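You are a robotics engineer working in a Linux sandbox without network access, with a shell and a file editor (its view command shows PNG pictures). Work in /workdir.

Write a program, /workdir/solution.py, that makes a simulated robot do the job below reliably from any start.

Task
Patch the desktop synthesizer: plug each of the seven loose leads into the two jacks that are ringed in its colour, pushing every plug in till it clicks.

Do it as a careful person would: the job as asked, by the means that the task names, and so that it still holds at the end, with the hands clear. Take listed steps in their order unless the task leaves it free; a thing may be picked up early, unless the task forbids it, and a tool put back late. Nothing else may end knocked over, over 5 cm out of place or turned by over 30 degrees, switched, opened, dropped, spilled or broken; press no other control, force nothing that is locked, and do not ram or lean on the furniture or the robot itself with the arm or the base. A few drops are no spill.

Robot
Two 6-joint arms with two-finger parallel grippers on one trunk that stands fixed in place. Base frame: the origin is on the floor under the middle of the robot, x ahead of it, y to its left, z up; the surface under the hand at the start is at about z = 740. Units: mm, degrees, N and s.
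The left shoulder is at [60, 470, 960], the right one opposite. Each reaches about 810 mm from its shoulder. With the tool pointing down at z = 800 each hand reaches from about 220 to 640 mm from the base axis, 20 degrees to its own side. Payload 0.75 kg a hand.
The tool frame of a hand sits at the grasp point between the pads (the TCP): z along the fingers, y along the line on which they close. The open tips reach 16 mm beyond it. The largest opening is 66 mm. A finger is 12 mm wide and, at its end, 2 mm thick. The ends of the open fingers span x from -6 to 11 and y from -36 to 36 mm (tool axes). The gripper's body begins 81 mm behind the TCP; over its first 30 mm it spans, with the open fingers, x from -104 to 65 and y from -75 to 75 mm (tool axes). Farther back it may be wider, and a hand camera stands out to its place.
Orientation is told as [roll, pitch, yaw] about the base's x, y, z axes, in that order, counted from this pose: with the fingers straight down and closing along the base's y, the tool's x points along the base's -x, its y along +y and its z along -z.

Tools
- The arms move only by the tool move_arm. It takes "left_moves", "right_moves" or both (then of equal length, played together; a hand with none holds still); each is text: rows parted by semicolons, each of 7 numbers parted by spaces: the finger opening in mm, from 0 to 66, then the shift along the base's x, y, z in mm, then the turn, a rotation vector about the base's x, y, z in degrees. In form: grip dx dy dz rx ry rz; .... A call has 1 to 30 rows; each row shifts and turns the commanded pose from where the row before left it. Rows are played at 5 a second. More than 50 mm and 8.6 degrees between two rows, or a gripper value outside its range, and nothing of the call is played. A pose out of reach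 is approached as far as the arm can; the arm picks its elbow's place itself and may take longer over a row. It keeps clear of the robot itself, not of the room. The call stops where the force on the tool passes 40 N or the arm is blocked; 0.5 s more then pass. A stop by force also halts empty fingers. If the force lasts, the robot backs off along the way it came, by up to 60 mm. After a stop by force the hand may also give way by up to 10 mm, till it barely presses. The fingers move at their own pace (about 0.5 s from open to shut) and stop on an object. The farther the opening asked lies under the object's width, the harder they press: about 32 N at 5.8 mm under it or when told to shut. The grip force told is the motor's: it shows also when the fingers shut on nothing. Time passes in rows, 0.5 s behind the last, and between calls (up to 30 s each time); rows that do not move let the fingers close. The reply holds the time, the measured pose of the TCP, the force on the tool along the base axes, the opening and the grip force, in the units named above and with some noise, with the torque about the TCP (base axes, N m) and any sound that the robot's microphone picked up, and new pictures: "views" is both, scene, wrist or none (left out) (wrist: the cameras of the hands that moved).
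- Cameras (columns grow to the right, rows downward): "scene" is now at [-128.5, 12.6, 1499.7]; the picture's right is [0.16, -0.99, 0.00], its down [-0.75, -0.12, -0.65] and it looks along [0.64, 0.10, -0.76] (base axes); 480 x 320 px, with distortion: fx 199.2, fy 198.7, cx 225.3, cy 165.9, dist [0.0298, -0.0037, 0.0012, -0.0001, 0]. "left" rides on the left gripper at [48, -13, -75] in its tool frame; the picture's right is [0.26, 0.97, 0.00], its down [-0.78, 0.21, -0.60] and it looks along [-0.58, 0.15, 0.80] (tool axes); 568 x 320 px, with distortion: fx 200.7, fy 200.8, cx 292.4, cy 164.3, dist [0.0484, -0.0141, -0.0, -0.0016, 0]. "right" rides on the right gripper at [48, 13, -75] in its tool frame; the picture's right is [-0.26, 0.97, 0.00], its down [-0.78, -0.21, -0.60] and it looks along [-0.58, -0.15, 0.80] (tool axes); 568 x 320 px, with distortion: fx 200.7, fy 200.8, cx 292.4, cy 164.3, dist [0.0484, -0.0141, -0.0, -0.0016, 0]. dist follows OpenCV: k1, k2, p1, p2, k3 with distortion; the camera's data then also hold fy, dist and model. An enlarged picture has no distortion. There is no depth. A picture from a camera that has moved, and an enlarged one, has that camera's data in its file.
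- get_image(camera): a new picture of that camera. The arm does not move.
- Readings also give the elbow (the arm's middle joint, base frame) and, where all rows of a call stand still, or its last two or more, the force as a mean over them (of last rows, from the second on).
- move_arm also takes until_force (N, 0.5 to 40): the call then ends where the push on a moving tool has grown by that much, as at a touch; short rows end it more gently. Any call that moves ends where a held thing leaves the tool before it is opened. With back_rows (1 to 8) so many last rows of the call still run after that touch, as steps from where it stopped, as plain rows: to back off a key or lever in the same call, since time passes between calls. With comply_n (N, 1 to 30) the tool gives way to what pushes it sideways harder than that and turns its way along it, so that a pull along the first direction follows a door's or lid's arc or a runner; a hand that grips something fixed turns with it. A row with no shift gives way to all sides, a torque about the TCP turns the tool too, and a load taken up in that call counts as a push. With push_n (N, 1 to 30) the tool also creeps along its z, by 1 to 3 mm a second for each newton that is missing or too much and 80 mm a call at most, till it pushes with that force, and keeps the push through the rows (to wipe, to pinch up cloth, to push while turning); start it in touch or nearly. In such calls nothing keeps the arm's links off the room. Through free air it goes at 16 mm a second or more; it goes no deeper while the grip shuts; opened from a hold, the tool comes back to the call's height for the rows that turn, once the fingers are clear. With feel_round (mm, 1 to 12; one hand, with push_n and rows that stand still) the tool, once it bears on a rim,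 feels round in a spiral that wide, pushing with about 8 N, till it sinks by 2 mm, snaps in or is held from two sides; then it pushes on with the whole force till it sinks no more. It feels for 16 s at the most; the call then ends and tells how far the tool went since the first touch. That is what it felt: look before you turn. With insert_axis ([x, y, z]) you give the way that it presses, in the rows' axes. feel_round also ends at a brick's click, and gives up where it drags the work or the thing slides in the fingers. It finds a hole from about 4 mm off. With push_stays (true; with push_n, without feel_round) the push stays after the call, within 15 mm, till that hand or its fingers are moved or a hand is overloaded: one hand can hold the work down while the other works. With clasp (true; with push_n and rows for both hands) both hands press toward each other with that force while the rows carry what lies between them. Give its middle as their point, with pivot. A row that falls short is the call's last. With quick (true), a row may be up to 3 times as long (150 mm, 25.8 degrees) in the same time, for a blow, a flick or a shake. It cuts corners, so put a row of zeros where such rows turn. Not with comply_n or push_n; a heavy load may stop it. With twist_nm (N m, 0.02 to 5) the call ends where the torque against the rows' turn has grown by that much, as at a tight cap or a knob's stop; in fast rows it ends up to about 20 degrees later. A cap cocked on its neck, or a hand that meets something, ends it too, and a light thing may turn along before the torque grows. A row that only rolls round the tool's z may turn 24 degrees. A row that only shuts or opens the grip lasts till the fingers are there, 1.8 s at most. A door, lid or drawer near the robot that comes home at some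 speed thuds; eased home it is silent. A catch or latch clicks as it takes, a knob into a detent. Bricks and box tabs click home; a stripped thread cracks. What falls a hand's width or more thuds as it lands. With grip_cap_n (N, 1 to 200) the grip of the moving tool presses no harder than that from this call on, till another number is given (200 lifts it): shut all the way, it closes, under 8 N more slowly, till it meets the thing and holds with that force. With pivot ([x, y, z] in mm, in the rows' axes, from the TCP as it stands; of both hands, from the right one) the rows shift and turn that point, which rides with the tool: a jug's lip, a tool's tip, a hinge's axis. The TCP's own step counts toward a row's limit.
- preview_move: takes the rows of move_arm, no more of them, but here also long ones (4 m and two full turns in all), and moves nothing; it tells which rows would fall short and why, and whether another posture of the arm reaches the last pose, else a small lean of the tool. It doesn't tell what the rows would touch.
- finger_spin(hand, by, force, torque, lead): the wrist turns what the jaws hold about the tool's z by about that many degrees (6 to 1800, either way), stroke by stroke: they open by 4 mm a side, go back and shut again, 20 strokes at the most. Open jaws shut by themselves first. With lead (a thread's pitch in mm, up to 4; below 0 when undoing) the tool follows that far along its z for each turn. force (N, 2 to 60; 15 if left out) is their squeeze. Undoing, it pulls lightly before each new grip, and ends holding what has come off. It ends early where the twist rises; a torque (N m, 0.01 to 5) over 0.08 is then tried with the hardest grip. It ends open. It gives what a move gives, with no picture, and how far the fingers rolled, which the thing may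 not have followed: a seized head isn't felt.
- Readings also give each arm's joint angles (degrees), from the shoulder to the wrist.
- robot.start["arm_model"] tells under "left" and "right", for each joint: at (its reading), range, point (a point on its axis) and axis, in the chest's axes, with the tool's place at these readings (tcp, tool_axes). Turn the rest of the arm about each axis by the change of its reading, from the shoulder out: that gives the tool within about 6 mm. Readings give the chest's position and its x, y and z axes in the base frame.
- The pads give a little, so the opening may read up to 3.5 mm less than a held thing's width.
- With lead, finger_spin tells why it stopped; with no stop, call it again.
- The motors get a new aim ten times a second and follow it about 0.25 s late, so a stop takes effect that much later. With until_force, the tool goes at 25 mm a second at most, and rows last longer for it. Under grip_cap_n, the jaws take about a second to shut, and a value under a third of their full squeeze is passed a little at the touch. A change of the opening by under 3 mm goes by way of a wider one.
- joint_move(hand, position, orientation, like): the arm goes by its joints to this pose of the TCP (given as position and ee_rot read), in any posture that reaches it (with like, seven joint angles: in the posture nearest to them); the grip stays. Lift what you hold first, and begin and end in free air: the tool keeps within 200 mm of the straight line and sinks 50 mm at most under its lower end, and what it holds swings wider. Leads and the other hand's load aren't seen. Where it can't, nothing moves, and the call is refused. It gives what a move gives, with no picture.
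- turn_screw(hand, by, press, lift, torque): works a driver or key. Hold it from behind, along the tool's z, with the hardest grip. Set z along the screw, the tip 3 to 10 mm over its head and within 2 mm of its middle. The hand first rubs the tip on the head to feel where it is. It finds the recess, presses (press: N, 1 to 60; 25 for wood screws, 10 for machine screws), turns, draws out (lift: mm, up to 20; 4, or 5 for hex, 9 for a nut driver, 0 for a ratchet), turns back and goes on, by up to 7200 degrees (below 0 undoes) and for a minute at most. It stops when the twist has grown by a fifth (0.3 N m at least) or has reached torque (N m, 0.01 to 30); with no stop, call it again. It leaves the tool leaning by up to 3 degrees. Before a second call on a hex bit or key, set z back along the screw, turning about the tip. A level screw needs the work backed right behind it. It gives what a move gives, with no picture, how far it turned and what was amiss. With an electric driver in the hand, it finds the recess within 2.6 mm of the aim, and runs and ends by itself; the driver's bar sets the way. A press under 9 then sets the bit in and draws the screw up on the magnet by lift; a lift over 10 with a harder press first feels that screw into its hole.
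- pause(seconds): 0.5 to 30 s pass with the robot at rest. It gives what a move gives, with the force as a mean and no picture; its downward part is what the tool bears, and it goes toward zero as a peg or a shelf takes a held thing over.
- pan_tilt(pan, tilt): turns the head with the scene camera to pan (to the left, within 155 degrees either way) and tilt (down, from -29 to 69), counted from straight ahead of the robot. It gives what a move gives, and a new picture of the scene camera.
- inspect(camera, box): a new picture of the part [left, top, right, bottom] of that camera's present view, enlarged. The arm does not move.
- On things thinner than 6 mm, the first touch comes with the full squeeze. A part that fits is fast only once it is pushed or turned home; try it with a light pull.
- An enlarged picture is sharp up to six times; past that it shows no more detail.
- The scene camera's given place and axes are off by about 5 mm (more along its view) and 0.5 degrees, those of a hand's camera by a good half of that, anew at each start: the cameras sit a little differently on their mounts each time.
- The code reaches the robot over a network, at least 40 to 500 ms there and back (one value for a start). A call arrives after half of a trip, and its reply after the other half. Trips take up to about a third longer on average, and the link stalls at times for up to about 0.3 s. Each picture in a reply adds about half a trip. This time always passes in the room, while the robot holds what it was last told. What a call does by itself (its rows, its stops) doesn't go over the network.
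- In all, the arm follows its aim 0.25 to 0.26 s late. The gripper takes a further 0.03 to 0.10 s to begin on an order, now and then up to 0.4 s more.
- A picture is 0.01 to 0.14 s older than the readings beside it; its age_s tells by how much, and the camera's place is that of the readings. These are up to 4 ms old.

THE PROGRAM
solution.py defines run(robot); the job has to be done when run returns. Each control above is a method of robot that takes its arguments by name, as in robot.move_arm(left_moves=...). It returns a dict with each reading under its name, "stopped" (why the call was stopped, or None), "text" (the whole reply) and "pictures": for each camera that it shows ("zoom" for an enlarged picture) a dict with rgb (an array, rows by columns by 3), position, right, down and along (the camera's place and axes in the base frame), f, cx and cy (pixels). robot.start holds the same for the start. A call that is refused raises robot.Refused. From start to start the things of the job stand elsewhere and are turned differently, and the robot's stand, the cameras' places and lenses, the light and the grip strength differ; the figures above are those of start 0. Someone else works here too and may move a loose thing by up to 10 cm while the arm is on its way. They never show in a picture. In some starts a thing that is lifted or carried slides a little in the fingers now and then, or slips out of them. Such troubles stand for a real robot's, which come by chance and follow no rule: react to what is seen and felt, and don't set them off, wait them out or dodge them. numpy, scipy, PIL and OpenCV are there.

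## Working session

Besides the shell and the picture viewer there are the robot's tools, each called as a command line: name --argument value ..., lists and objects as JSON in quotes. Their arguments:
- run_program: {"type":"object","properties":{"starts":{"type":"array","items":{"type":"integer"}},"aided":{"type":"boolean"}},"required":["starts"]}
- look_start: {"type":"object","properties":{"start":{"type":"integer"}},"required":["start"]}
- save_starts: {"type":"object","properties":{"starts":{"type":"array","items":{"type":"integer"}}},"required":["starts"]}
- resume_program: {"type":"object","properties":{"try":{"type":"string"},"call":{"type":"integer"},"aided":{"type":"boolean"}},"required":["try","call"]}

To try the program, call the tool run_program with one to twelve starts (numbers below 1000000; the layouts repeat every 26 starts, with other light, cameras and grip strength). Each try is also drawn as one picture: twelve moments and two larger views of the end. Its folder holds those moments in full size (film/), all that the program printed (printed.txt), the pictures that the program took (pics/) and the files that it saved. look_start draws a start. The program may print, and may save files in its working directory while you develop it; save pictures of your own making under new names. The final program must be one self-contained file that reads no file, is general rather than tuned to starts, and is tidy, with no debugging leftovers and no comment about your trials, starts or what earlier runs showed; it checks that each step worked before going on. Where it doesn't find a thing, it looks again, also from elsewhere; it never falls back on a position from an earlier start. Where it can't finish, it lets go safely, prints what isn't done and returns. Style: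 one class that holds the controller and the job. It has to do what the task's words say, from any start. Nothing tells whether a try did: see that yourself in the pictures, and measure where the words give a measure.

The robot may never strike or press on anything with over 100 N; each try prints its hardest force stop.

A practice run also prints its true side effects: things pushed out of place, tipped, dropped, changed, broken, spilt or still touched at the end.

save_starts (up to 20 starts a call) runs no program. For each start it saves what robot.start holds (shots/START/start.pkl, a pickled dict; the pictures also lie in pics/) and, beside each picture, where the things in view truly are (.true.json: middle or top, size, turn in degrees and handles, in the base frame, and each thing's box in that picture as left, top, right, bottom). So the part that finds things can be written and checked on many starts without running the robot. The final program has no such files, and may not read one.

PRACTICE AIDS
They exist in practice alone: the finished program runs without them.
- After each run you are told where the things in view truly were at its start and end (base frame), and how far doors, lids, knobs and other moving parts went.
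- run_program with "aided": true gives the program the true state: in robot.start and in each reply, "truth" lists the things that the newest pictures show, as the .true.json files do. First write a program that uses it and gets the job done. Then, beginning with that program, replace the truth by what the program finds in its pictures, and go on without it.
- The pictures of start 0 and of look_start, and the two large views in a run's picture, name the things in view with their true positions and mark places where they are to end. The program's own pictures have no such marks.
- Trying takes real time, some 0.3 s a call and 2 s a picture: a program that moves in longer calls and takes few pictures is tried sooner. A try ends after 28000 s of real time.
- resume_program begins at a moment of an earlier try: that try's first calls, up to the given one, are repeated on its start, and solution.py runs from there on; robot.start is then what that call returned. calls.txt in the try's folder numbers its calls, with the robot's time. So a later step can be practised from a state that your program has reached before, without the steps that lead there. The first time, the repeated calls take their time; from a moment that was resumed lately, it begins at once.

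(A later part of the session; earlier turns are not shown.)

```bash
cd /workdir && sed -n 340,900p src/d_job.py
```

```text
        say('   panel', hand, self.jack(jack, panel) - pivot, rotvec(panel[0] @ self.panel[0].T), 'count', count)  #D
        draw_rings(picture, panel)  #D
        if count < 40:
            raise Trouble('the rings do not show clearly')
        return panel, picture

    # Planning.

    def obstacles(self, reach=0.):
        """Boxes to keep clear of. Beside the synthesizer, what stands farther out than it and than this reach is taken to be tall."""
        x, y, _ = self.panel[1]
        boxes = [(*self.panel, (-49, -155, -PANEL_HEIGHT), (79, 155, 0)), (*self.panel, (52, -140, 0), (72, 140, 20)),
                 (np.eye(3), 0, (-500, -900, 0), (STAND_FRONT, 900, STAND_TOP))]
        boxes += [(np.eye(3), 0, (max(x + 20, reach), y + side - 350, 0), (1200, y + side + 350, TABLE + 190)) for side in (-570, 570)]
        return boxes + [(*self.panel, JACKS[jack] - [5, 5, 0], JACKS[jack] + [5, 5, FRONT - TAIL - 2]) for jack in self.seated]

    def costs(self, hand, p, R, gap, boxes):
        """Costs of tool poses; those near an earlier mishap cost more, so that a failed step is tried another way."""
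        return pose_cost(hand, p, R, gap, boxes) + sum(
            1.5 * np.exp(-(norm(p - place) / 100) ** 2 - ((R - axes) ** 2).sum((-1, -2)) / 0.4) for place, axes in self.mishaps)

    def grasp_costs(self, hand, plug, grasps, boxes):
        lean, skew = abs(grasps[..., 2]), abs(grasps[..., 3])
        return self.costs(hand, *grasp_pose(plug, grasps), 24., boxes) + lean * (12 + skew) / 720 + (skew / 30) ** 2

    def pick_costs(self, hand, plug):
        """Costs of taking a plug with each grasp; the hand's camera should look down on it, and the table beside it be bare."""
        R = tool_axes(0., GRASPS[..., 0], GRASPS[..., 1], GRASPS[..., 2])
        sight = (R @ unit(grip_point(R) - self.eye[hand][1])[..., None])[..., 0]
        beside = plug.middle + patch(range(-20, 16, 3), (-15, -12, 12, 15)) @ turn(2, plug.yaw).T
        return (self.grasp_costs(hand, plug, GRASPS, self.obstacles(plug.middle[0] + 65)) + 8 * self.clutter(beside, 1).mean()
                + excess(np.degrees(np.arccos(-sight[..., 2])), 25, 20))

    def jack_costs(self, hand, held, jack):
        """Costs of seating a plug in this jack, for each azimuth of the fingers on the panel."""
        p, R = tool_pose(held, self.jack(jack) + UP * FRONT, self.panel[0] @ standing(AZIMUTHS))
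        q = inverse(hand, p, R)
        lever = np.cross(R[:, :, 2], UP)[:, None] @ (turn(2, q[:, 0]) @ turn(1, q[:, 1] + q[:, 2]))[:, :, 2:]
        sight = (p + R @ self.eye[hand][1] - self.jack(jack))[:, None, :2] * np.linspace(0.25, 0.8, 12)[:, None]
        hidden = sum(ramp(norm(sight - (self.jack(other) - self.jack(jack))[:2]).min(1), 15, 6) for other in self.seated)
        return self.costs(hand, p, R, 14., self.obstacles(1000.)) + 2 * lever.ravel() ** 2 + 0.5 * hidden

    def clutter(self, points, blur):
        """The share of the table round these points that is not bare."""
        P, bare = self.ground
        bare = cv2.GaussianBlur(bare, (0, 0), blur / 2, borderType=cv2.BORDER_CONSTANT)
        return 1 - sample(bare, (points - P[0, 0])[..., 1::-1] / 2)

    def places(self):
        """Bare places before the synthesizer where a plug can be set down, and their costs."""
        u, v, turns = np.array(list(itertools.product(range(-40, -180, -15), range(-300, 301, 25), range(-165, 181, 15)))).T
        middles = self.panel[1] + np.c_[u, v, np.full(len(u), PLUG_RADIUS - PANEL_HEIGHT)] @ self.panel[0].T
        yaws = turns + bearing(self.panel[0][:, 0])
        footprint = middles[:, None] + patch(np.arange(-24, 25, 6), np.arange(-15, 16, 5)) @ np.swapaxes(turn(2, yaws), 1, 2)
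        costs = 3 * ramp(self.clutter(footprint, 2).mean(1), 0.02, 0.25) + 4 * self.clutter(middles, 22)
        return Plug(middles[costs < 4], yaws[costs < 4]), costs[costs < 4]

    def tether_costs(self, plug, places, mate, length):
        """Costs of moving a plug to these places while the other end of its cable stays where it is."""
        away = (places.middle - mate)[:, :2]
        return (excess(norm(away), length, 20) + excess(130, norm(away), 50) + (wrap(bearing(away) - places.yaw) / 80) ** 2
                + (norm(places.middle - plug.middle) / 200) ** 2 + (wrap(places.yaw - plug.yaw) / 150) ** 2)

    def trail_costs(self, plug, jack):
        """Costs of a plug lying here while its mate goes into the jack: it should be in reach, and point away from it."""
        away = (plug.middle - self.jack(jack))[..., :2]
        return excess(norm(away), SLACK, 35) + ramp((away * heading(plug.yaw)[..., :2]).sum(-1), 120, -20) ** 2

    def hang_costs(self, hand, plug, places, jack):
        """Costs of lifting a whole lead and laying it out behind these places."""
        first, last = (places.middle - span * heading(places.yaw) for span in (HANG_SPAN, LAID_SPAN))
        return (0.4 + 4 * self.clutter(first, 25) + 8 * self.clutter(last, 25) + self.trail_costs(Plug(last, places.yaw + 180), jack)
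                + (norm(first - plug.middle) / 700) ** 2 + excess(norm((first - SHOULDER[hand])[:, :2]), 560, 120))

    def detour(self, hand, plug, picking, places, hang, seating, passing):
        """The best plan that sets a plug down at one of these places on its way; seating and passing are the costs from there
        on if the hand shifts its grip and plugs it in, and if it lets go."""
        best = picking.reshape(*picking.shape[:2], -1).argmin(2)[..., None, None]
        grasps = np.take_along_axis(GRASPS.reshape(*picking.shape[:2], -1, 4), best, 2)
        before, after = inverse(hand, *grasp_pose(plug, grasps)), inverse(hand, *grasp_pose(places, GRASPS[..., 0, :]))
        laying = self.grasp_costs(hand, places, GRASPS[..., 0, :], self.obstacles())
        jumps = abs(np.diff(after, axis=1, prepend=after[:, :1])).max(-1) > 120
        shifting = np.maximum.accumulate(np.where(jumps | (GRASPS[..., 0, 1] == 0), np.inf, laying), 1) + seating
        over = (places.middle - HANG_SPAN * heading(places.yaw)) * [1, 1, 0] + HANG_HEIGHT * UP
        reach = strain(steer(hand, np.array([4., 0., 12.]), over[:, None, None, None], after[..., 3:]))
        travel = (abs(after - before)[..., 3:].max(-1) / 180) ** 2
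        moving = np.where(hang, reach + 0.3 * travel, travel) + picking.min((2, 3))[..., None]
        costs = moving + np.minimum(shifting, laying + passing)
        k, *grasp = index = least(costs)
        WHY[costs[index]] = f"pick {picking.min((2, 3))[grasp[0], grasp[1]]:.1f} reach {np.where(hang, reach, 0)[index]:.1f} travel {travel[index]:.1f} lay {laying[index]:.1f} turn {laying[(k, slice(0, grasp[0] + 1), *grasp[1:])].max():.1f} {WHY['base'](k)}"  #D
        return (costs[index], grasps[grasp[0], grasp[1], 0], shifting[index] < (laying + passing)[index],
                Plug(places.middle[k], places.yaw[k]), GRASPS[(*grasp, 0)], hang.ravel()[k])

    def plans(self, name, plugs):
        """Ways to go on with a lead: straight to a jack, or by way of a place before the synthesizer."""
        jacks = self.open_jacks(name)
        places, bareness = self.places()
        ready = {hand: self.grasp_costs(hand, places, GRASPS[0, 0, :, 0], self.obstacles()[:5]).min(1) for hand in HANDS}
        able = {hand: strain(inverse(hand, *grasp_pose(places, GRASPS[1::3, :, 0, 0]))).min((1, 2)) for hand in HANDS}
        picking = {(hand, k): self.pick_costs(hand, plug) for hand in HANDS for k, plug in enumerate(plugs)}
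        for jack in jacks:
            seating = {hand: np.array([self.jack_costs(hand, holding(tilt, 180.), jack).min() + (40 - tilt) / 30
                                       for tilt in GRASPS[:2, 0, 0, 0, 0]]) + 0.8 * (JACKS[jack, 0] < 0) for hand in HANDS}
            passing = 1.5 + np.min([ready[hand] + seating[hand][0] for hand in HANDS], 0)
            for (hand, k), costs in picking.items():
                plug, moving, trailing = plugs[k], np.full((2, len(bareness)), np.inf), np.inf
                if len(jacks) == 1:
                    mate, = set(self.jacks_of(name)) - {jack}
                    moving[0], trailing = self.tether_costs(plug, places, self.jack(mate), 170), 0
                else:
                    moving[1] = self.hang_costs(hand, plug, places, jack)
                if len(plugs) == 2:
                    mate = plugs[1 - k]
                    trailing = self.trail_costs(mate, jack)
                    if mate.middle[0] < self.panel[1][0] - 60:
                        moving[0] = self.tether_costs(plug, places, mate.middle, 250) + trailing
                direct = costs[:2, 0] + seating[hand][:, None, None] + trailing
                WHY[direct.min()] = f"pick {costs[:2, 0][least(direct)]:.1f} trail {trailing:.1f} seat {seating[hand]}"  #D
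                yield Plan(direct.min(), hand, plug, GRASPS[:2, 0][least(direct)], jack)
                base = 0.5 + bareness + moving.min(0)
                rough = base + np.minimum(ready[hand] + seating[hand][0], able[hand] + passing) + costs.min()
                ranked = np.argsort(rough)[:np.sum(rough < rough.min(initial=np.inf) + 5)]
                chosen = np.array([k for yaw in set(places.yaw) for k in ranked[places.yaw[ranked] == yaw][:24:2]], int)
                if len(chosen):
                    column = chosen[:, None, None, None]
                    WHY['base'] = lambda k: f"bare {bareness[chosen[k]]:.1f} move {moving.min(0)[chosen[k]]:.1f} pass {passing[chosen[k]]:.1f} seat {seating[hand][0]:.1f}"  #D
                    cost, grasp, keep, *way = self.detour(hand, plug, costs, Plug(places.middle[chosen], places.yaw[chosen]),
                                                          moving.argmin(0)[column], (base + seating[hand][0])[column],
                                                          (base + passing)[column])
                    yield Plan(cost, hand, plug, grasp, jack if keep else None, *way)

    # The job.

    def pick(self, hand, name, plug, grasp):
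        """Takes a lying plug. The fingers come down shut, so that no cable gets between them, and open for each look."""
        self.busy, seen, wide = hand, plug, 0.45 * abs(grasp[3])
        plug = Plug(plug.middle + self.offset[hand], plug.yaw)
        p, R = self.backed(hand, plug, grasp, 110)
        self.swing(hand, *forward(hand, steer(hand, np.zeros(3), np.r_[p[:2], 1000.], inverse(hand, p, R)[3:])))
        for distance, gap, reach, speed in ((65, 44., 36., 45.), (24, 26 + wide, 6., 15.)):
            self.line(hand, *self.backed(hand, plug, grasp, distance), gap=1., speed=speed, tolerance=15.)
            self.grip(hand, gap)
            plug, grasp = self.spot_plug(hand, name, plug, grasp, reach)
        say('   offset', plug.middle - seen.middle)  #D
        self.offset[hand] += np.clip(plug.middle - seen.middle - self.offset[hand], -15, 15) / 2
        self.seize(hand, name, plug, grasp, 19 + wide)

    def backed(self, hand, plug, grasp, distance):
        """The pose of a grasp, drawn back along the line on which the hand's camera sees the plug."""
        p, R = grasp_pose(plug, grasp)
        return p - distance * R @ unit(grip_point(R) - self.eye[hand][1] - self.mount(hand)), R

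    def seize(self, hand, name, plug, grasp, gap):
        """Brings the open fingers down on the table round the plug, shuts them and measures how it sits."""
        self.line(hand, *self.backed(hand, plug, grasp, -1.5), gap=gap, speed=9., touch=True, tolerance=10.)
        p, R = self.neutral(hand)
        if self.command(hand, [(p - UP, R)] * 3, 0., touch=True)['stopped']:
            self.grip(hand, 0.)
        say('   gap', self.state[hand + '_finger_gap'])  #D
        self.held, self.facets = holding(*grasp[:2]), None
        self.taken = Plug(plug.middle, plug.yaw + grasp[3]), np.r_[grasp[:3], 0]
        self.check_hold(hand)
        p, R = self.poses[hand]
        around = p + (self.held[1] + patch((-20, 38), (-10, 10)) @ self.held[0].T) @ R.T
        self.spot_held(hand, name, self.placed(hand, self.zoom(hand, around)))

    def check_hold(self, hand):
        if not 7.5 < self.state[hand + '_finger_gap'] < 13:
            self.held = None
            raise Trouble('the fingers do not hold the plug')

    def set_down(self, hand, place, grasp, hang=False):
        """Sets the held plug on the table; with hang, its mate is first lifted clear and let down behind the place."""
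        p, R = self.poses[hand]
        start = p + R @ self.held[1]
        p, R = grasp_pose(place, grasp)
        wrist = inverse(hand, p + UP * 30, R)[3:]
        if hang:
            over = np.r_[(place.middle - HANG_SPAN * heading(place.yaw))[:2], HANG_HEIGHT]
            self.carry(hand, [(np.r_[start[:2], HANG_HEIGHT], 0)], wrist)
            self.carry(hand, [(over, 1)], wrist, speed=30., still=3, tolerance=35.)
            self.check_hold(hand)
            peek('over')  #D
            self.carry(hand, [(over - UP * 105, 0), (place.middle + UP * 30, 0)], wrist, speed=25.)
        else:
            level = min(start[2] + 60, HANG_HEIGHT)
            self.carry(hand, [(np.r_[start[:2], level], 0), (np.r_[place.middle[:2], level], 1), (place.middle + UP * 30, 1)],
                       wrist, speed=30.)
        self.check_hold(hand)
        self.line(hand, p - 4 * UP, R, speed=12., touch=True, tolerance=18.)

    def shift_grip(self, hand, name, place, grasp):
        """Tilts the fingers into the grasp for plugging in; the plug lies on the table and stays caged between them."""
        p, R = self.poses[hand]
        plug = Plug(np.r_[(p + R @ self.held[1])[:2], (p + R @ grip_point(R))[2]], place.yaw)
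        self.grip(hand, 16.)
        self.held, grasps = None, np.linspace(grasp, np.r_[GRASPS[0, 0, 0, 0, 0], grasp[1:]], 16)
        path = inverse(hand, *grasp_pose(Plug(plug.middle + 3 * UP, plug.yaw), grasps))
        self.follow(hand, np.vstack([self.joints(hand), path]), speed=15., tolerance=12.)
        self.seize(hand, name, *self.spot_plug(hand, name, plug, grasps[-1], 8.), 16.)

    def tip(self, hand):
        """Where the held plug's tip is."""
        p, R = self.poses[hand]
        return p + R @ (self.held[1] + TIP * self.held[0][:, 0])

    def sight_jack(self, hand, jack, spread):
        """Renews the hand's own idea of the jack: its hole's place and its axes. Gives the picture."""
        self.socket, picture = self.spot_panel(hand, jack, self.socket, spread)
        offset = (self.jack(jack, self.socket) - self.tip(hand)) @ self.socket[0]
        self.hole = self.tip(hand) + self.panel[0] @ offset
        self.socket = self.socket[0], self.hole - self.socket[0] @ JACKS[jack]
        say('   tip', -offset, 'slant', np.degrees(np.arccos(-self.poses[hand][1] @ self.held[0][:, 0] @ self.socket[0][:, 2])))  #D
        return picture

    def push(self, hand, trim):
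        """Pushes the held plug down harder and harder for as long as its pin is in the hole. Tells whether it clicked."""
        p, R = self.poses[hand]
        for force in (7., 11., 15., 20., 26.):
            reply = self.press(hand, np.r_[p[:2], self.poses[hand][0][2] - 2.5], R, -force * UP, trim, rows=3)
            say('   push', force, (self.tip(hand) - self.hole) @ self.panel[0], self.state[hand + '_ft_force'])  #D
            if 'snap' in str(reply.get('heard')):
                return True
            if force > 10 and self.tip(hand)[2] > self.hole[2] - 3.5:
                break
        return False

    def plug_in(self, hand, name, jack):
        """Stands the held plug over the jack, glides its tip into the hole and pushes it in till it clicks."""
        def hover(offset):
            return tool_pose(self.held, self.hole + offset - TIP * axes[:, 0], axes)

        azimuth = AZIMUTHS[self.jack_costs(hand, self.held, jack).argmin()]
        self.socket = self.panel[0], self.panel[1] + self.offset[hand]
        self.hole, axes = self.jack(jack, self.socket), self.panel[0] @ standing(azimuth)
        radial = bearing(self.hole - SHOULDER[hand])
        oblique = wrap(bearing(-axes[:, 2]) - radial)
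        glide = UP - 0.9 * heading(radial + np.copysign(np.clip(abs(oblique), 25, 65), oblique))
        p, R = self.poses[hand]
        start, goal = p + R @ self.held[1], self.hole + (42 + TIP) * UP + 65 * axes[:, 2]
        self.carry(hand, [(start + UP * 30, 0), (start + (goal - start) * [0.15, 0.15, 1], 0.1), (goal, 1)],
                   inverse(hand, *hover(36 * glide))[3:], speed=35., tolerance=18.)
        self.check_hold(hand)
        self.sight_jack(hand, jack, (10., 2.5))
        axes, aside, misses = self.socket[0] @ standing(azimuth), np.zeros(3), []
        say('   azimuth', azimuth, 'oblique', oblique, 'glide', glide)  #D
        self.line(hand, *hover(36 * glide), speed=20., tolerance=14.)
        for _ in range(7):
            self.line(hand, *hover(14 * glide), speed=20., tolerance=14.)
            self.line(hand, *hover(9 * glide), tolerance=10.)
            self.check_hold(hand)
            self.spot_held(hand, name, self.sight_jack(hand, jack, (3., 1.)))
            for height in (5, 2, -1.5):
                trim = self.trim(hand)
                self.line(hand, *hover(aside + height * glide), trim=trim)
            if self.push(hand, trim):
                self.seated.add(jack)
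                return
            picture = self.sight_jack(hand, jack, (2.5, 1.))
            depth = self.hole[2] - self.tip(hand)[2]
            if depth < 3:  # the tip rests beside the hole, which tells how far along the line of sight it truly is
                sight = unit(self.tip(hand) - picture['position'])
                slide = np.clip(depth / (sight @ self.socket[0][:, 2]), -2.5, 2.5) * sight
                self.held = self.held[0], self.held[1] + slide @ self.poses[hand][1]
                misses = [miss + slide for miss in misses] + [self.tip(hand) - self.hole]
                aside = likeliest_hole(misses)
                say('   MISS slide', slide @ sight, 'at', misses[-1], 'next', aside)  #D
            p, R = self.poses[hand]
            self.line(hand, p + UP * (depth + 10), R, speed=8.)
        raise Trouble('the plug has not clicked in')

    def advance(self, name):
        """Does the next step for a lead: plugs in one end, or lays the lead where the other hand can do so."""
        plugs = self.find_lead(name)
        if not plugs:
            raise Trouble('no loose plug is to be seen')
        plan = min(self.plans(name, plugs), key=lambda plan: plan.cost, default=Plan(np.inf))
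        show(plan)  #D
        if not np.isfinite(plan.cost):
            raise Trouble('no hand can take its plug')
        hand = plan.hand
        self.pick(hand, name, plan.plug, plan.grasp)
        if plan.place:
            place = Plug(plan.place.middle + self.offset[hand], plan.place.yaw)
            self.set_down(hand, place, plan.laying, plan.hang)
            if plan.jack is not None:
                self.shift_grip(hand, name, place, plan.laying)
        if plan.jack is not None:
            self.plug_in(hand, name, plan.jack)
        self.withdraw()

    def recover(self):
        """After a trouble: notes where it happened, puts a held plug back where it was taken, and withdraws."""
        hand = self.busy
        if hand:
            self.mishaps.append(self.poses[hand])
            self.aim[hand] = self.neutral(hand)
            with contextlib.suppress(Trouble):
                if self.held:
                    self.check_hold(hand)
                    self.set_down(hand, *self.taken)
            for _ in range(3):
                with contextlib.suppress(Trouble):
                    return self.withdraw()

    def order(self):
        """The leads in the order of work: first what lies before the synthesizer, then from the back row of jacks to the
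        front row and from the inner jacks to the outer ones."""
        found = self.loose_plugs(self.survey(*WORKSPACE), *WORKSPACE, [*HUES, 'white'])
        self.last_seen = {name: np.mean([plug.middle for plug in plugs], 0) for name, plugs in found.items() if plugs}

        def rank(name):
            aside, jacks = abs(self.last_seen.get(name, np.full(3, np.inf))[1] - self.panel[1][1]), JACKS[self.jacks_of(name)]
            return aside > 160, -jacks[:, 0].sum(), abs(jacks[:, 1]).max(), aside

        return sorted(found, key=rank)

    def connect(self, name):
        """Works on a lead till both its plugs are in, or it has had too many setbacks."""
        self.mishaps, setbacks = [], 0
        for _ in range(8):
            if not self.open_jacks(name) or setbacks == 4:
                break
            keep(self, name)  #D
            try:
                self.advance(name)
            except Trouble as trouble:
                print(f'{name} lead: {trouble}')
                setbacks += 1
                self.recover()

    def run(self):
        for hand in HANDS:
            self.park(hand)
        self.scene = self.call('pan_tilt', pan=0, tilt=52)['pictures']['scene']
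        if not restore(self):  #D
            self.read_panel()
            self.names = self.order()
        for name in self.names[:LIMIT] * 2:
            self.connect(name)
        keep(self, 'end')  #D
        draw_plan(self.survey(*self.front_zone()), *self.front_zone())  #D


def run(robot):
    robot = Counted(robot)  #D
    Patcher(robot).run()
    finish()  #D
```

```bash
cd /workdir && cat src/a_math.py src/b_kin.py
```

```text
import collections
import contextlib
import itertools

import cv2
import numpy as np
from scipy.optimize import least_squares
from scipy.spatial.transform import Rotation

# The robot.
HANDS = ('left', 'right')
SHOULDER = {'left': np.array([60., 470., 960.]), 'right': np.array([60., -470., 960.])}
JOINT_SIGNS = {'left': np.array([-1, 1, 1, -1, 1, -1]), 'right': np.ones(6)}
TOOL_DOWN = np.diag([-1., 1., -1.])
UPPER_ARM, UPPER_ARM_ANGLE = np.hypot(300, 59.55), np.degrees(np.arctan2(59.55, 300))
FOREARM, HAND_LENGTH = 300., 199.7
FRICTION = np.array([0.33, 0.56, 0.42, 0.04, 0.08, 0.2])  # degrees that a moving joint trails its command
TRIM = np.array([0.6, 0.8, 0.8, 3., 1., 3.])  # and by how much that may vary
STIFFNESS = np.array([75., 255., 215., 16., 70., 10.])  # N m per radian
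STAND_FRONT, STAND_TOP = 195., 835.
TABLE = 740.
AHEAD, UP = np.eye(3)[::2]
WORKSPACE = np.array([[200., -730.], [690., 590.]])

# The synthesizer, about the middle of its jacks: x toward the knobs, y to the left.
PANEL_HEIGHT = 43.
JACKS = np.array([[-21. + 42 * row, 120. - 30 * col, 0.] for row in (0, 1) for col in range(9)])
RING = 12.
HUES = {'red': 2, 'orange': 25, 'yellow': 50, 'green': 128, 'blue': 222, 'purple': 278}
BOUNCE_HUE = 4.  # light thrown back by the wood shifts warm colours this far toward red

# A plug, along its axis from the middle of its body.
TIP, FRONT, GRIP, REAR, TAIL = 26., 12., -6., -13., -21.
PLUG_RADIUS, PIN_RADIUS, TIP_RADIUS = 5.2, 1.6, 0.8
HEXAGON = np.array([(0, 6 * np.cos(a), 6 * np.sin(a)) for a in np.radians(np.arange(0, 360, 60))])
# Its outline: place along the axis, radius, share of the radius to the side, and which end (0 for the flanks).
OUTLINE = np.array([(along, radius, side, 0) for side in (-1, 1) for along, radius in
                    [(a, 5.75) for a in np.linspace(-11, 10, 8)] + [(-16, 3.5), (-18, 3.2), (-20, 2.9), (-24, 1.8)]]
                   + [(FRONT, 5.6, side, 1) for side in np.linspace(-0.7, 0.7, 8)]
                   + [(REAR, 5.6, side, -1) for side in (-0.9, -0.8, 0.8, 0.9)])
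HANG_HEIGHT = TABLE + 455  # with one plug held this high, the other hangs well clear of the table
HANG_SPAN, LAID_SPAN = 325., 255.  # how far from the first the other one is let down, and ends up
SLACK = 200.  # a lying plug this near to its mate's jack is not dragged

# Ways to take a lying plug: tilt toward its pin, roll of the hand, lean about its axis, and skew that shutting takes out.
# The first two tilts, with the first roll, are fit for plugging in.
GRASPS = np.stack(np.meshgrid((40., 35., 25., 15., 0., -15., -25., -35.), (180., 0.), (0., -12., 12.),
                              (0., -12., 12., -24., 24.), indexing='ij'), -1)
AZIMUTHS = np.arange(-100, 101, 5.)  # of the fingers over the panel

Plug = collections.namedtuple('Plug', 'middle yaw')
Plan = collections.namedtuple('Plan', 'cost hand plug grasp jack place laying hang', defaults=(None,) * 7)


class Trouble(Exception):
    """A step has not worked."""


def turn(axis, degrees):
    """Rotation matrices about the x (0), y (1) or z (2) axis."""
    a = np.radians(degrees)
    R = np.zeros(np.shape(a) + (3, 3))
    i, j = (axis + 1) % 3, (axis + 2) % 3
    R[..., axis, axis] = 1
    R[..., i, i] = R[..., j, j] = np.cos(a)
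    R[..., j, i] = np.sin(a)
    R[..., i, j] = -np.sin(a)
    return R


def rotvec(R):
    return np.degrees(Rotation.from_matrix(R).as_rotvec())


def rotmat(vector):
    return Rotation.from_rotvec(np.radians(vector)).as_matrix()


def wrap(degrees):
    return (np.asarray(degrees) + 180) % 360 - 180


def norm(v):
    return np.linalg.norm(v, axis=-1)


def heading(degrees):
    return turn(2, degrees)[..., 0]


def bearing(v):
    return np.degrees(np.arctan2(v[..., 1], v[..., 0]))


def ramp(x, low, high):
    return np.clip((x - low) / (high - low), 0, 1)


def excess(x, limit, scale):
    return (np.maximum(x - limit, 0) / scale) ** 2


def least(costs):
    return np.unravel_index(costs.argmin(), costs.shape)


def circle(radius, count):
    return radius * heading(np.arange(count) * 360 / count)


def camera_axes(picture):
    u, _, v = np.linalg.svd(np.array([picture['right'], picture['down'], picture['along']], float).T)
    return u @ v


def pixels(picture, Q):
    """Pixel coordinates of points given in the camera's frame."""
    depth = np.maximum(Q[..., 2], 1)
    x, y = Q[..., 0] / depth, Q[..., 1] / depth
    if 'dist' in picture:
        k1, k2, p1, p2, k3 = picture['dist']
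        r = np.minimum(x * x + y * y, 3.2)
        g = 1 + r * (k1 + r * (k2 + r * k3))
        x, y = x * g + 2 * p1 * x * y + p2 * (r + 2 * x * x), y * g + p1 * (r + 2 * y * y) + 2 * p2 * x * y
    return np.stack([picture['cx'] + picture['f'] * x, picture['cy'] + picture.get('fy', picture['f']) * y], -1)


def project(picture, P):
    return pixels(picture, (P - picture['position']) @ camera_axes(picture))


def in_view(picture, uv):
    return ((uv >= 0) & (uv <= np.array(picture['rgb'].shape[1::-1]) - 1)).all(-1)


def sample(image, uv):
    """Bilinear values of an image at pixel coordinates; zero outside."""
    flat = uv.reshape(-1, uv.shape[-2], 2).astype(np.float32)
    return cv2.remap(image, flat, None, cv2.INTER_LINEAR).reshape(uv.shape[:-1] + image.shape[2:])


def plan_grid(low, high, step, z):
    """Points of a level plane, rows along x and columns along y."""
    X, Y = np.meshgrid(np.arange(low[0], high[0], step), np.arange(low[1], high[1], step), indexing='ij')
    return np.stack([X, Y, np.full_like(X, z)], -1)


def plan_view(pictures, P):
    """What the pictures show at these points; later pictures cover earlier ones."""
    view = np.zeros(P.shape, np.float32)
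    for picture in pictures:
        uv = project(picture, P)
        seen = in_view(picture, uv)
        view[seen] = sample(picture['rgb'], uv)[seen]
    return view


def overhead(pictures, centre, half):
    """A picture as from straight above, made of what the pictures show in the level plane round a centre."""
    P = plan_grid(centre - half, centre + half, 0.5, centre[2])
    return {'rgb': plan_view(pictures, P), 'position': P[0, 0] + 1000 * UP, 'f': 2000., 'cx': 0., 'cy': 0.,
            'right': (0, 1, 0), 'down': (1, 0, 0), 'along': (0, 0, -1)}


def forward(hand, q):
    """Tool position and axes for joint angles (waist, shoulder, elbow, forearm roll, pitch, roll)."""
    R = turn(2, q[..., 0])
    p = SHOULDER[hand] + (R @ turn(1, q[..., 1] + UPPER_ARM_ANGLE))[..., 2] * UPPER_ARM
    R = R @ turn(1, q[..., 1] + q[..., 2])
    p = p + R[..., 2] * FOREARM
    R = R @ wrist_axes(q[..., 3:])
    return p + R[..., 2] * HAND_LENGTH, R


def wrist_axes(wrist):
    return turn(2, wrist[..., 0]) @ turn(1, wrist[..., 1]) @ turn(2, wrist[..., 2])


def arm_angles(hand, position, point, elbow):
    """Waist, shoulder and elbow that bring a point of the forearm's frame nearest to a position, within the elbow's range."""
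    w = position - SHOULDER[hand]
    radius = np.sqrt(np.maximum(norm(w[..., :2]) ** 2 - point[..., 1] ** 2, 1))
    length = np.hypot(point[..., 0], point[..., 2])
    bend = np.arccos(np.clip((radius ** 2 + w[..., 2] ** 2 - UPPER_ARM ** 2 - length ** 2) / (2 * UPPER_ARM * length), -1, 1))
    offset = np.arctan2(point[..., 0], point[..., 2]) - np.radians(UPPER_ARM_ANGLE)
    bend = np.clip(bend - offset, *np.radians(elbow)) + offset
    lean = np.arctan2(radius, w[..., 2]) - np.arctan2(length * np.sin(bend), UPPER_ARM + length * np.cos(bend))
    return np.stack([bearing(w) - np.degrees(np.arctan2(point[..., 1], radius)), np.degrees(lean) - UPPER_ARM_ANGLE,
                     np.degrees(bend - offset)], -1)


def inverse(hand, p, R):
    """Joint angles for a tool pose, with the elbow up and a positive wrist pitch."""
    arm = arm_angles(hand, p - R[..., 2] * HAND_LENGTH, UP * FOREARM, (0., 180.))
    M = np.swapaxes(turn(2, arm[..., 0]) @ turn(1, arm[..., 1] + arm[..., 2]), -1, -2) @ R
    wrist = [bearing(M[..., 2]), np.degrees(np.arccos(np.clip(M[..., 2, 2], -1, 1))),
             np.degrees(np.arctan2(M[..., 2, 1], -M[..., 2, 0]))]
    return np.concatenate([arm, np.stack(wrist, -1)], -1)


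def steer(hand, point, position, wrist):
    """Joint angles that bring a point of the tool as near to a position as they can with the wrist's angles given."""
    offset = UP * FOREARM + (wrist_axes(wrist) @ (UP * HAND_LENGTH + point)[..., None])[..., 0]
    return np.concatenate([arm_angles(hand, position, offset, (24., 158.)), wrist], -1)


def sag(q):
    """What has to be added to joint angles so that the soft joints come to rest there."""
    forearm = turn(1, q[1] + q[2])
    moment = np.cross(UP, (forearm @ wrist_axes(q[3:]))[:, 2])
    upper, lower = np.sin(np.radians(q[1] + UPPER_ARM_ANGLE)), forearm[0, 2]
    return -np.array([0, 0.25 * upper + 0.85 * lower + 0.27 * moment[1], 0.66 * lower,
                      moment @ forearm[:, 2], 0.32 * moment @ (forearm @ turn(2, q[3]))[:, 1], 0])


def strain(q):
    """Cost of a posture: it rises toward the joints' ends and the straight wrist, and is infinite past them."""
    parts = np.stack([ramp(q[..., 1], 60, 68.5), ramp(q[..., 2], 55, 34), ramp(q[..., 2], 150, 165),
                      ramp(abs(q[..., 3]), 145, 165), ramp(q[..., 4], 27, 13), ramp(q[..., 4], 100, 118),
                      ramp(abs(q[..., 5]), 150, 166)])
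    return np.where(parts.max(0) < 1, (parts ** 2).sum(0), np.inf)


def tool_axes(azimuth, tilt, roll, lean=0.):
    """Fingers tilted from straight down toward the azimuth; at roll 0 the hand camera is underneath."""
    return turn(2, azimuth) @ turn(0, lean) @ turn(1, 180 - np.asarray(tilt)) @ turn(2, roll)


def grip_point(R):
    """Where a lying plug's axis crosses the pads when the fingertips touch the table with these axes."""
    rise = R[..., 2, 0]
    return np.stack([3.6 - 3.3 * rise, 0 * rise, 11 + 1.3 * abs(rise)], -1)


def holding(tilt, roll):
    """A plug's axes and middle in tool axes, once it is picked up with this tilt and roll."""
    R = tool_axes(0., tilt, roll)
    return np.swapaxes(R, -1, -2), grip_point(R) - GRIP * R[..., 0, :]


def lying(yaw, lean=0.):
    return turn(2, yaw) @ turn(0, lean)


def standing(azimuth):
    """Axes of a plug with its pin down and the fingers pointing toward the azimuth."""
    return turn(2, azimuth + 180) @ turn(1, 90.)


def tool_pose(held, middle, axes):
    """The tool's pose that gives a held plug this middle and these axes."""
    R = axes @ np.swapaxes(held[0], -1, -2)
    return middle - (R @ held[1][..., None])[..., 0], R


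def grasp_pose(plug, grasp):
    """The tool's pose with the open fingers round a lying plug; for many of both, the plugs run along the first axis."""
    tilt, roll, lean, skew = np.moveaxis(grasp, -1, 0)
    yaw = np.reshape(plug.yaw, np.shape(plug.yaw) + (1,) * tilt.ndim)
    middle = plug.middle.reshape(yaw.shape + (3,)) + GRIP * (heading(yaw) - heading(yaw + skew))
    return tool_pose(holding(tilt, roll), middle, lying(yaw + skew, lean))


def finger_points(gap):
    """Corners of both fingers' cross-sections from the tip back, in tool axes."""
    sections = (((-1.3, 8.5), 1.2, 16), ((-4.6, 10.5), 6, 6), ((-8, 12.5), 11.3, -5), ((-14, 17), 14, -16),
                ((-21, 22), 18, -28), ((-28, 28), 22, -42), ((-18, 18), 22, -70))
    return np.array([[(x, side * (gap / 2 + y), z) for xs, thickness, z in sections for x in xs for y in (0, thickness)]
                     for side in (-1, 1)])


def hand_points(gap):
    """Points on the outline of the fingers, the gripper, its cameras and the wrist, in tool axes."""
    bar = [(x, y, z) for x in (-16, 16) for z in (-76, -100) for y in range(-75, 76, 25)]
    body = [(x, y, z) for y in (-21, 0, 21) for x, z in ((-104, -95), (-106, -112), (-82, -102), (-60, -108), (-80, -135),
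                                                          (48, -72), (65, -81), (60, -100), (-30, -150), (30, -150))]
    corners = finger_points(gap).reshape(2, -1, 2, 2, 3)
    return np.vstack([corners.reshape(-1, 3), (corners[:, 1:] + corners[:, :-1]).mean(3).reshape(-1, 3) / 2, bar, body])


def pose_cost(hand, p, R, gap, boxes):
    """Cost of tool poses: the posture's strain and the hand's nearness to the table and to boxes (axes, origin, low, high)."""
    cost = strain(inverse(hand, p, R))
    reached = np.isfinite(cost)
    points = hand_points(gap)
    P = p[reached][:, None] + points @ np.swapaxes(R[reached], -1, -2)
    room = np.where(points[:, 2] < -20, P[..., 2] - TABLE, np.inf)
    for axes, origin, low, high in boxes:
        Q = (P - origin) @ axes
        outside = np.maximum(low - Q, Q - high)
        room = np.minimum(room, norm(np.maximum(outside, 0)) + np.minimum(outside.max(-1), 0))
    margin = 2 + 0.06 * norm(points - [4, 0, 16])
    cost[reached] += (np.maximum(10 - (room - margin).min(-1), 0) / 7) ** 3
    return cost


def paced(hand, path, speed):
    """Rows along a dense joint path, at most speed mm apart, that start and end gently."""
    p, R = forward(hand, path)
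    steps = np.max([norm(np.diff(p, axis=0)) / speed, norm(rotvec(R[1:] @ np.swapaxes(R[:-1], 1, 2))) / 8,
                    abs(np.diff(path, axis=0)).max(1) / 11], 0)
    done = np.r_[0, np.cumsum(steps + 1e-9)]
    k = np.arange(int(np.ceil(done[-1] + 1.1)))
    share = np.minimum(np.minimum(0.6 * (k + 1), 0.3 + 0.45 * k[::-1]), 1)
    marks = np.cumsum(share) / share.sum() * done[-1]
    return np.stack([np.interp(marks, done, joint) for joint in path.T], -1)


def likeliest_hole(misses):
    """Where to aim next, from the place where a hole is thought to be, after a tip has come down beside it at these places."""
    P = plan_grid((-5, -5), (5.1, 5.1), 0.5, 0.)
    chance = np.exp(-norm(P) ** 2 / 8) * np.prod([ramp(norm((P - miss)[..., :2]), 0.8, 2.2) + 0.02 for miss in misses], 0)
    return P[least(-cv2.GaussianBlur(chance, (0, 0), 2))]
```

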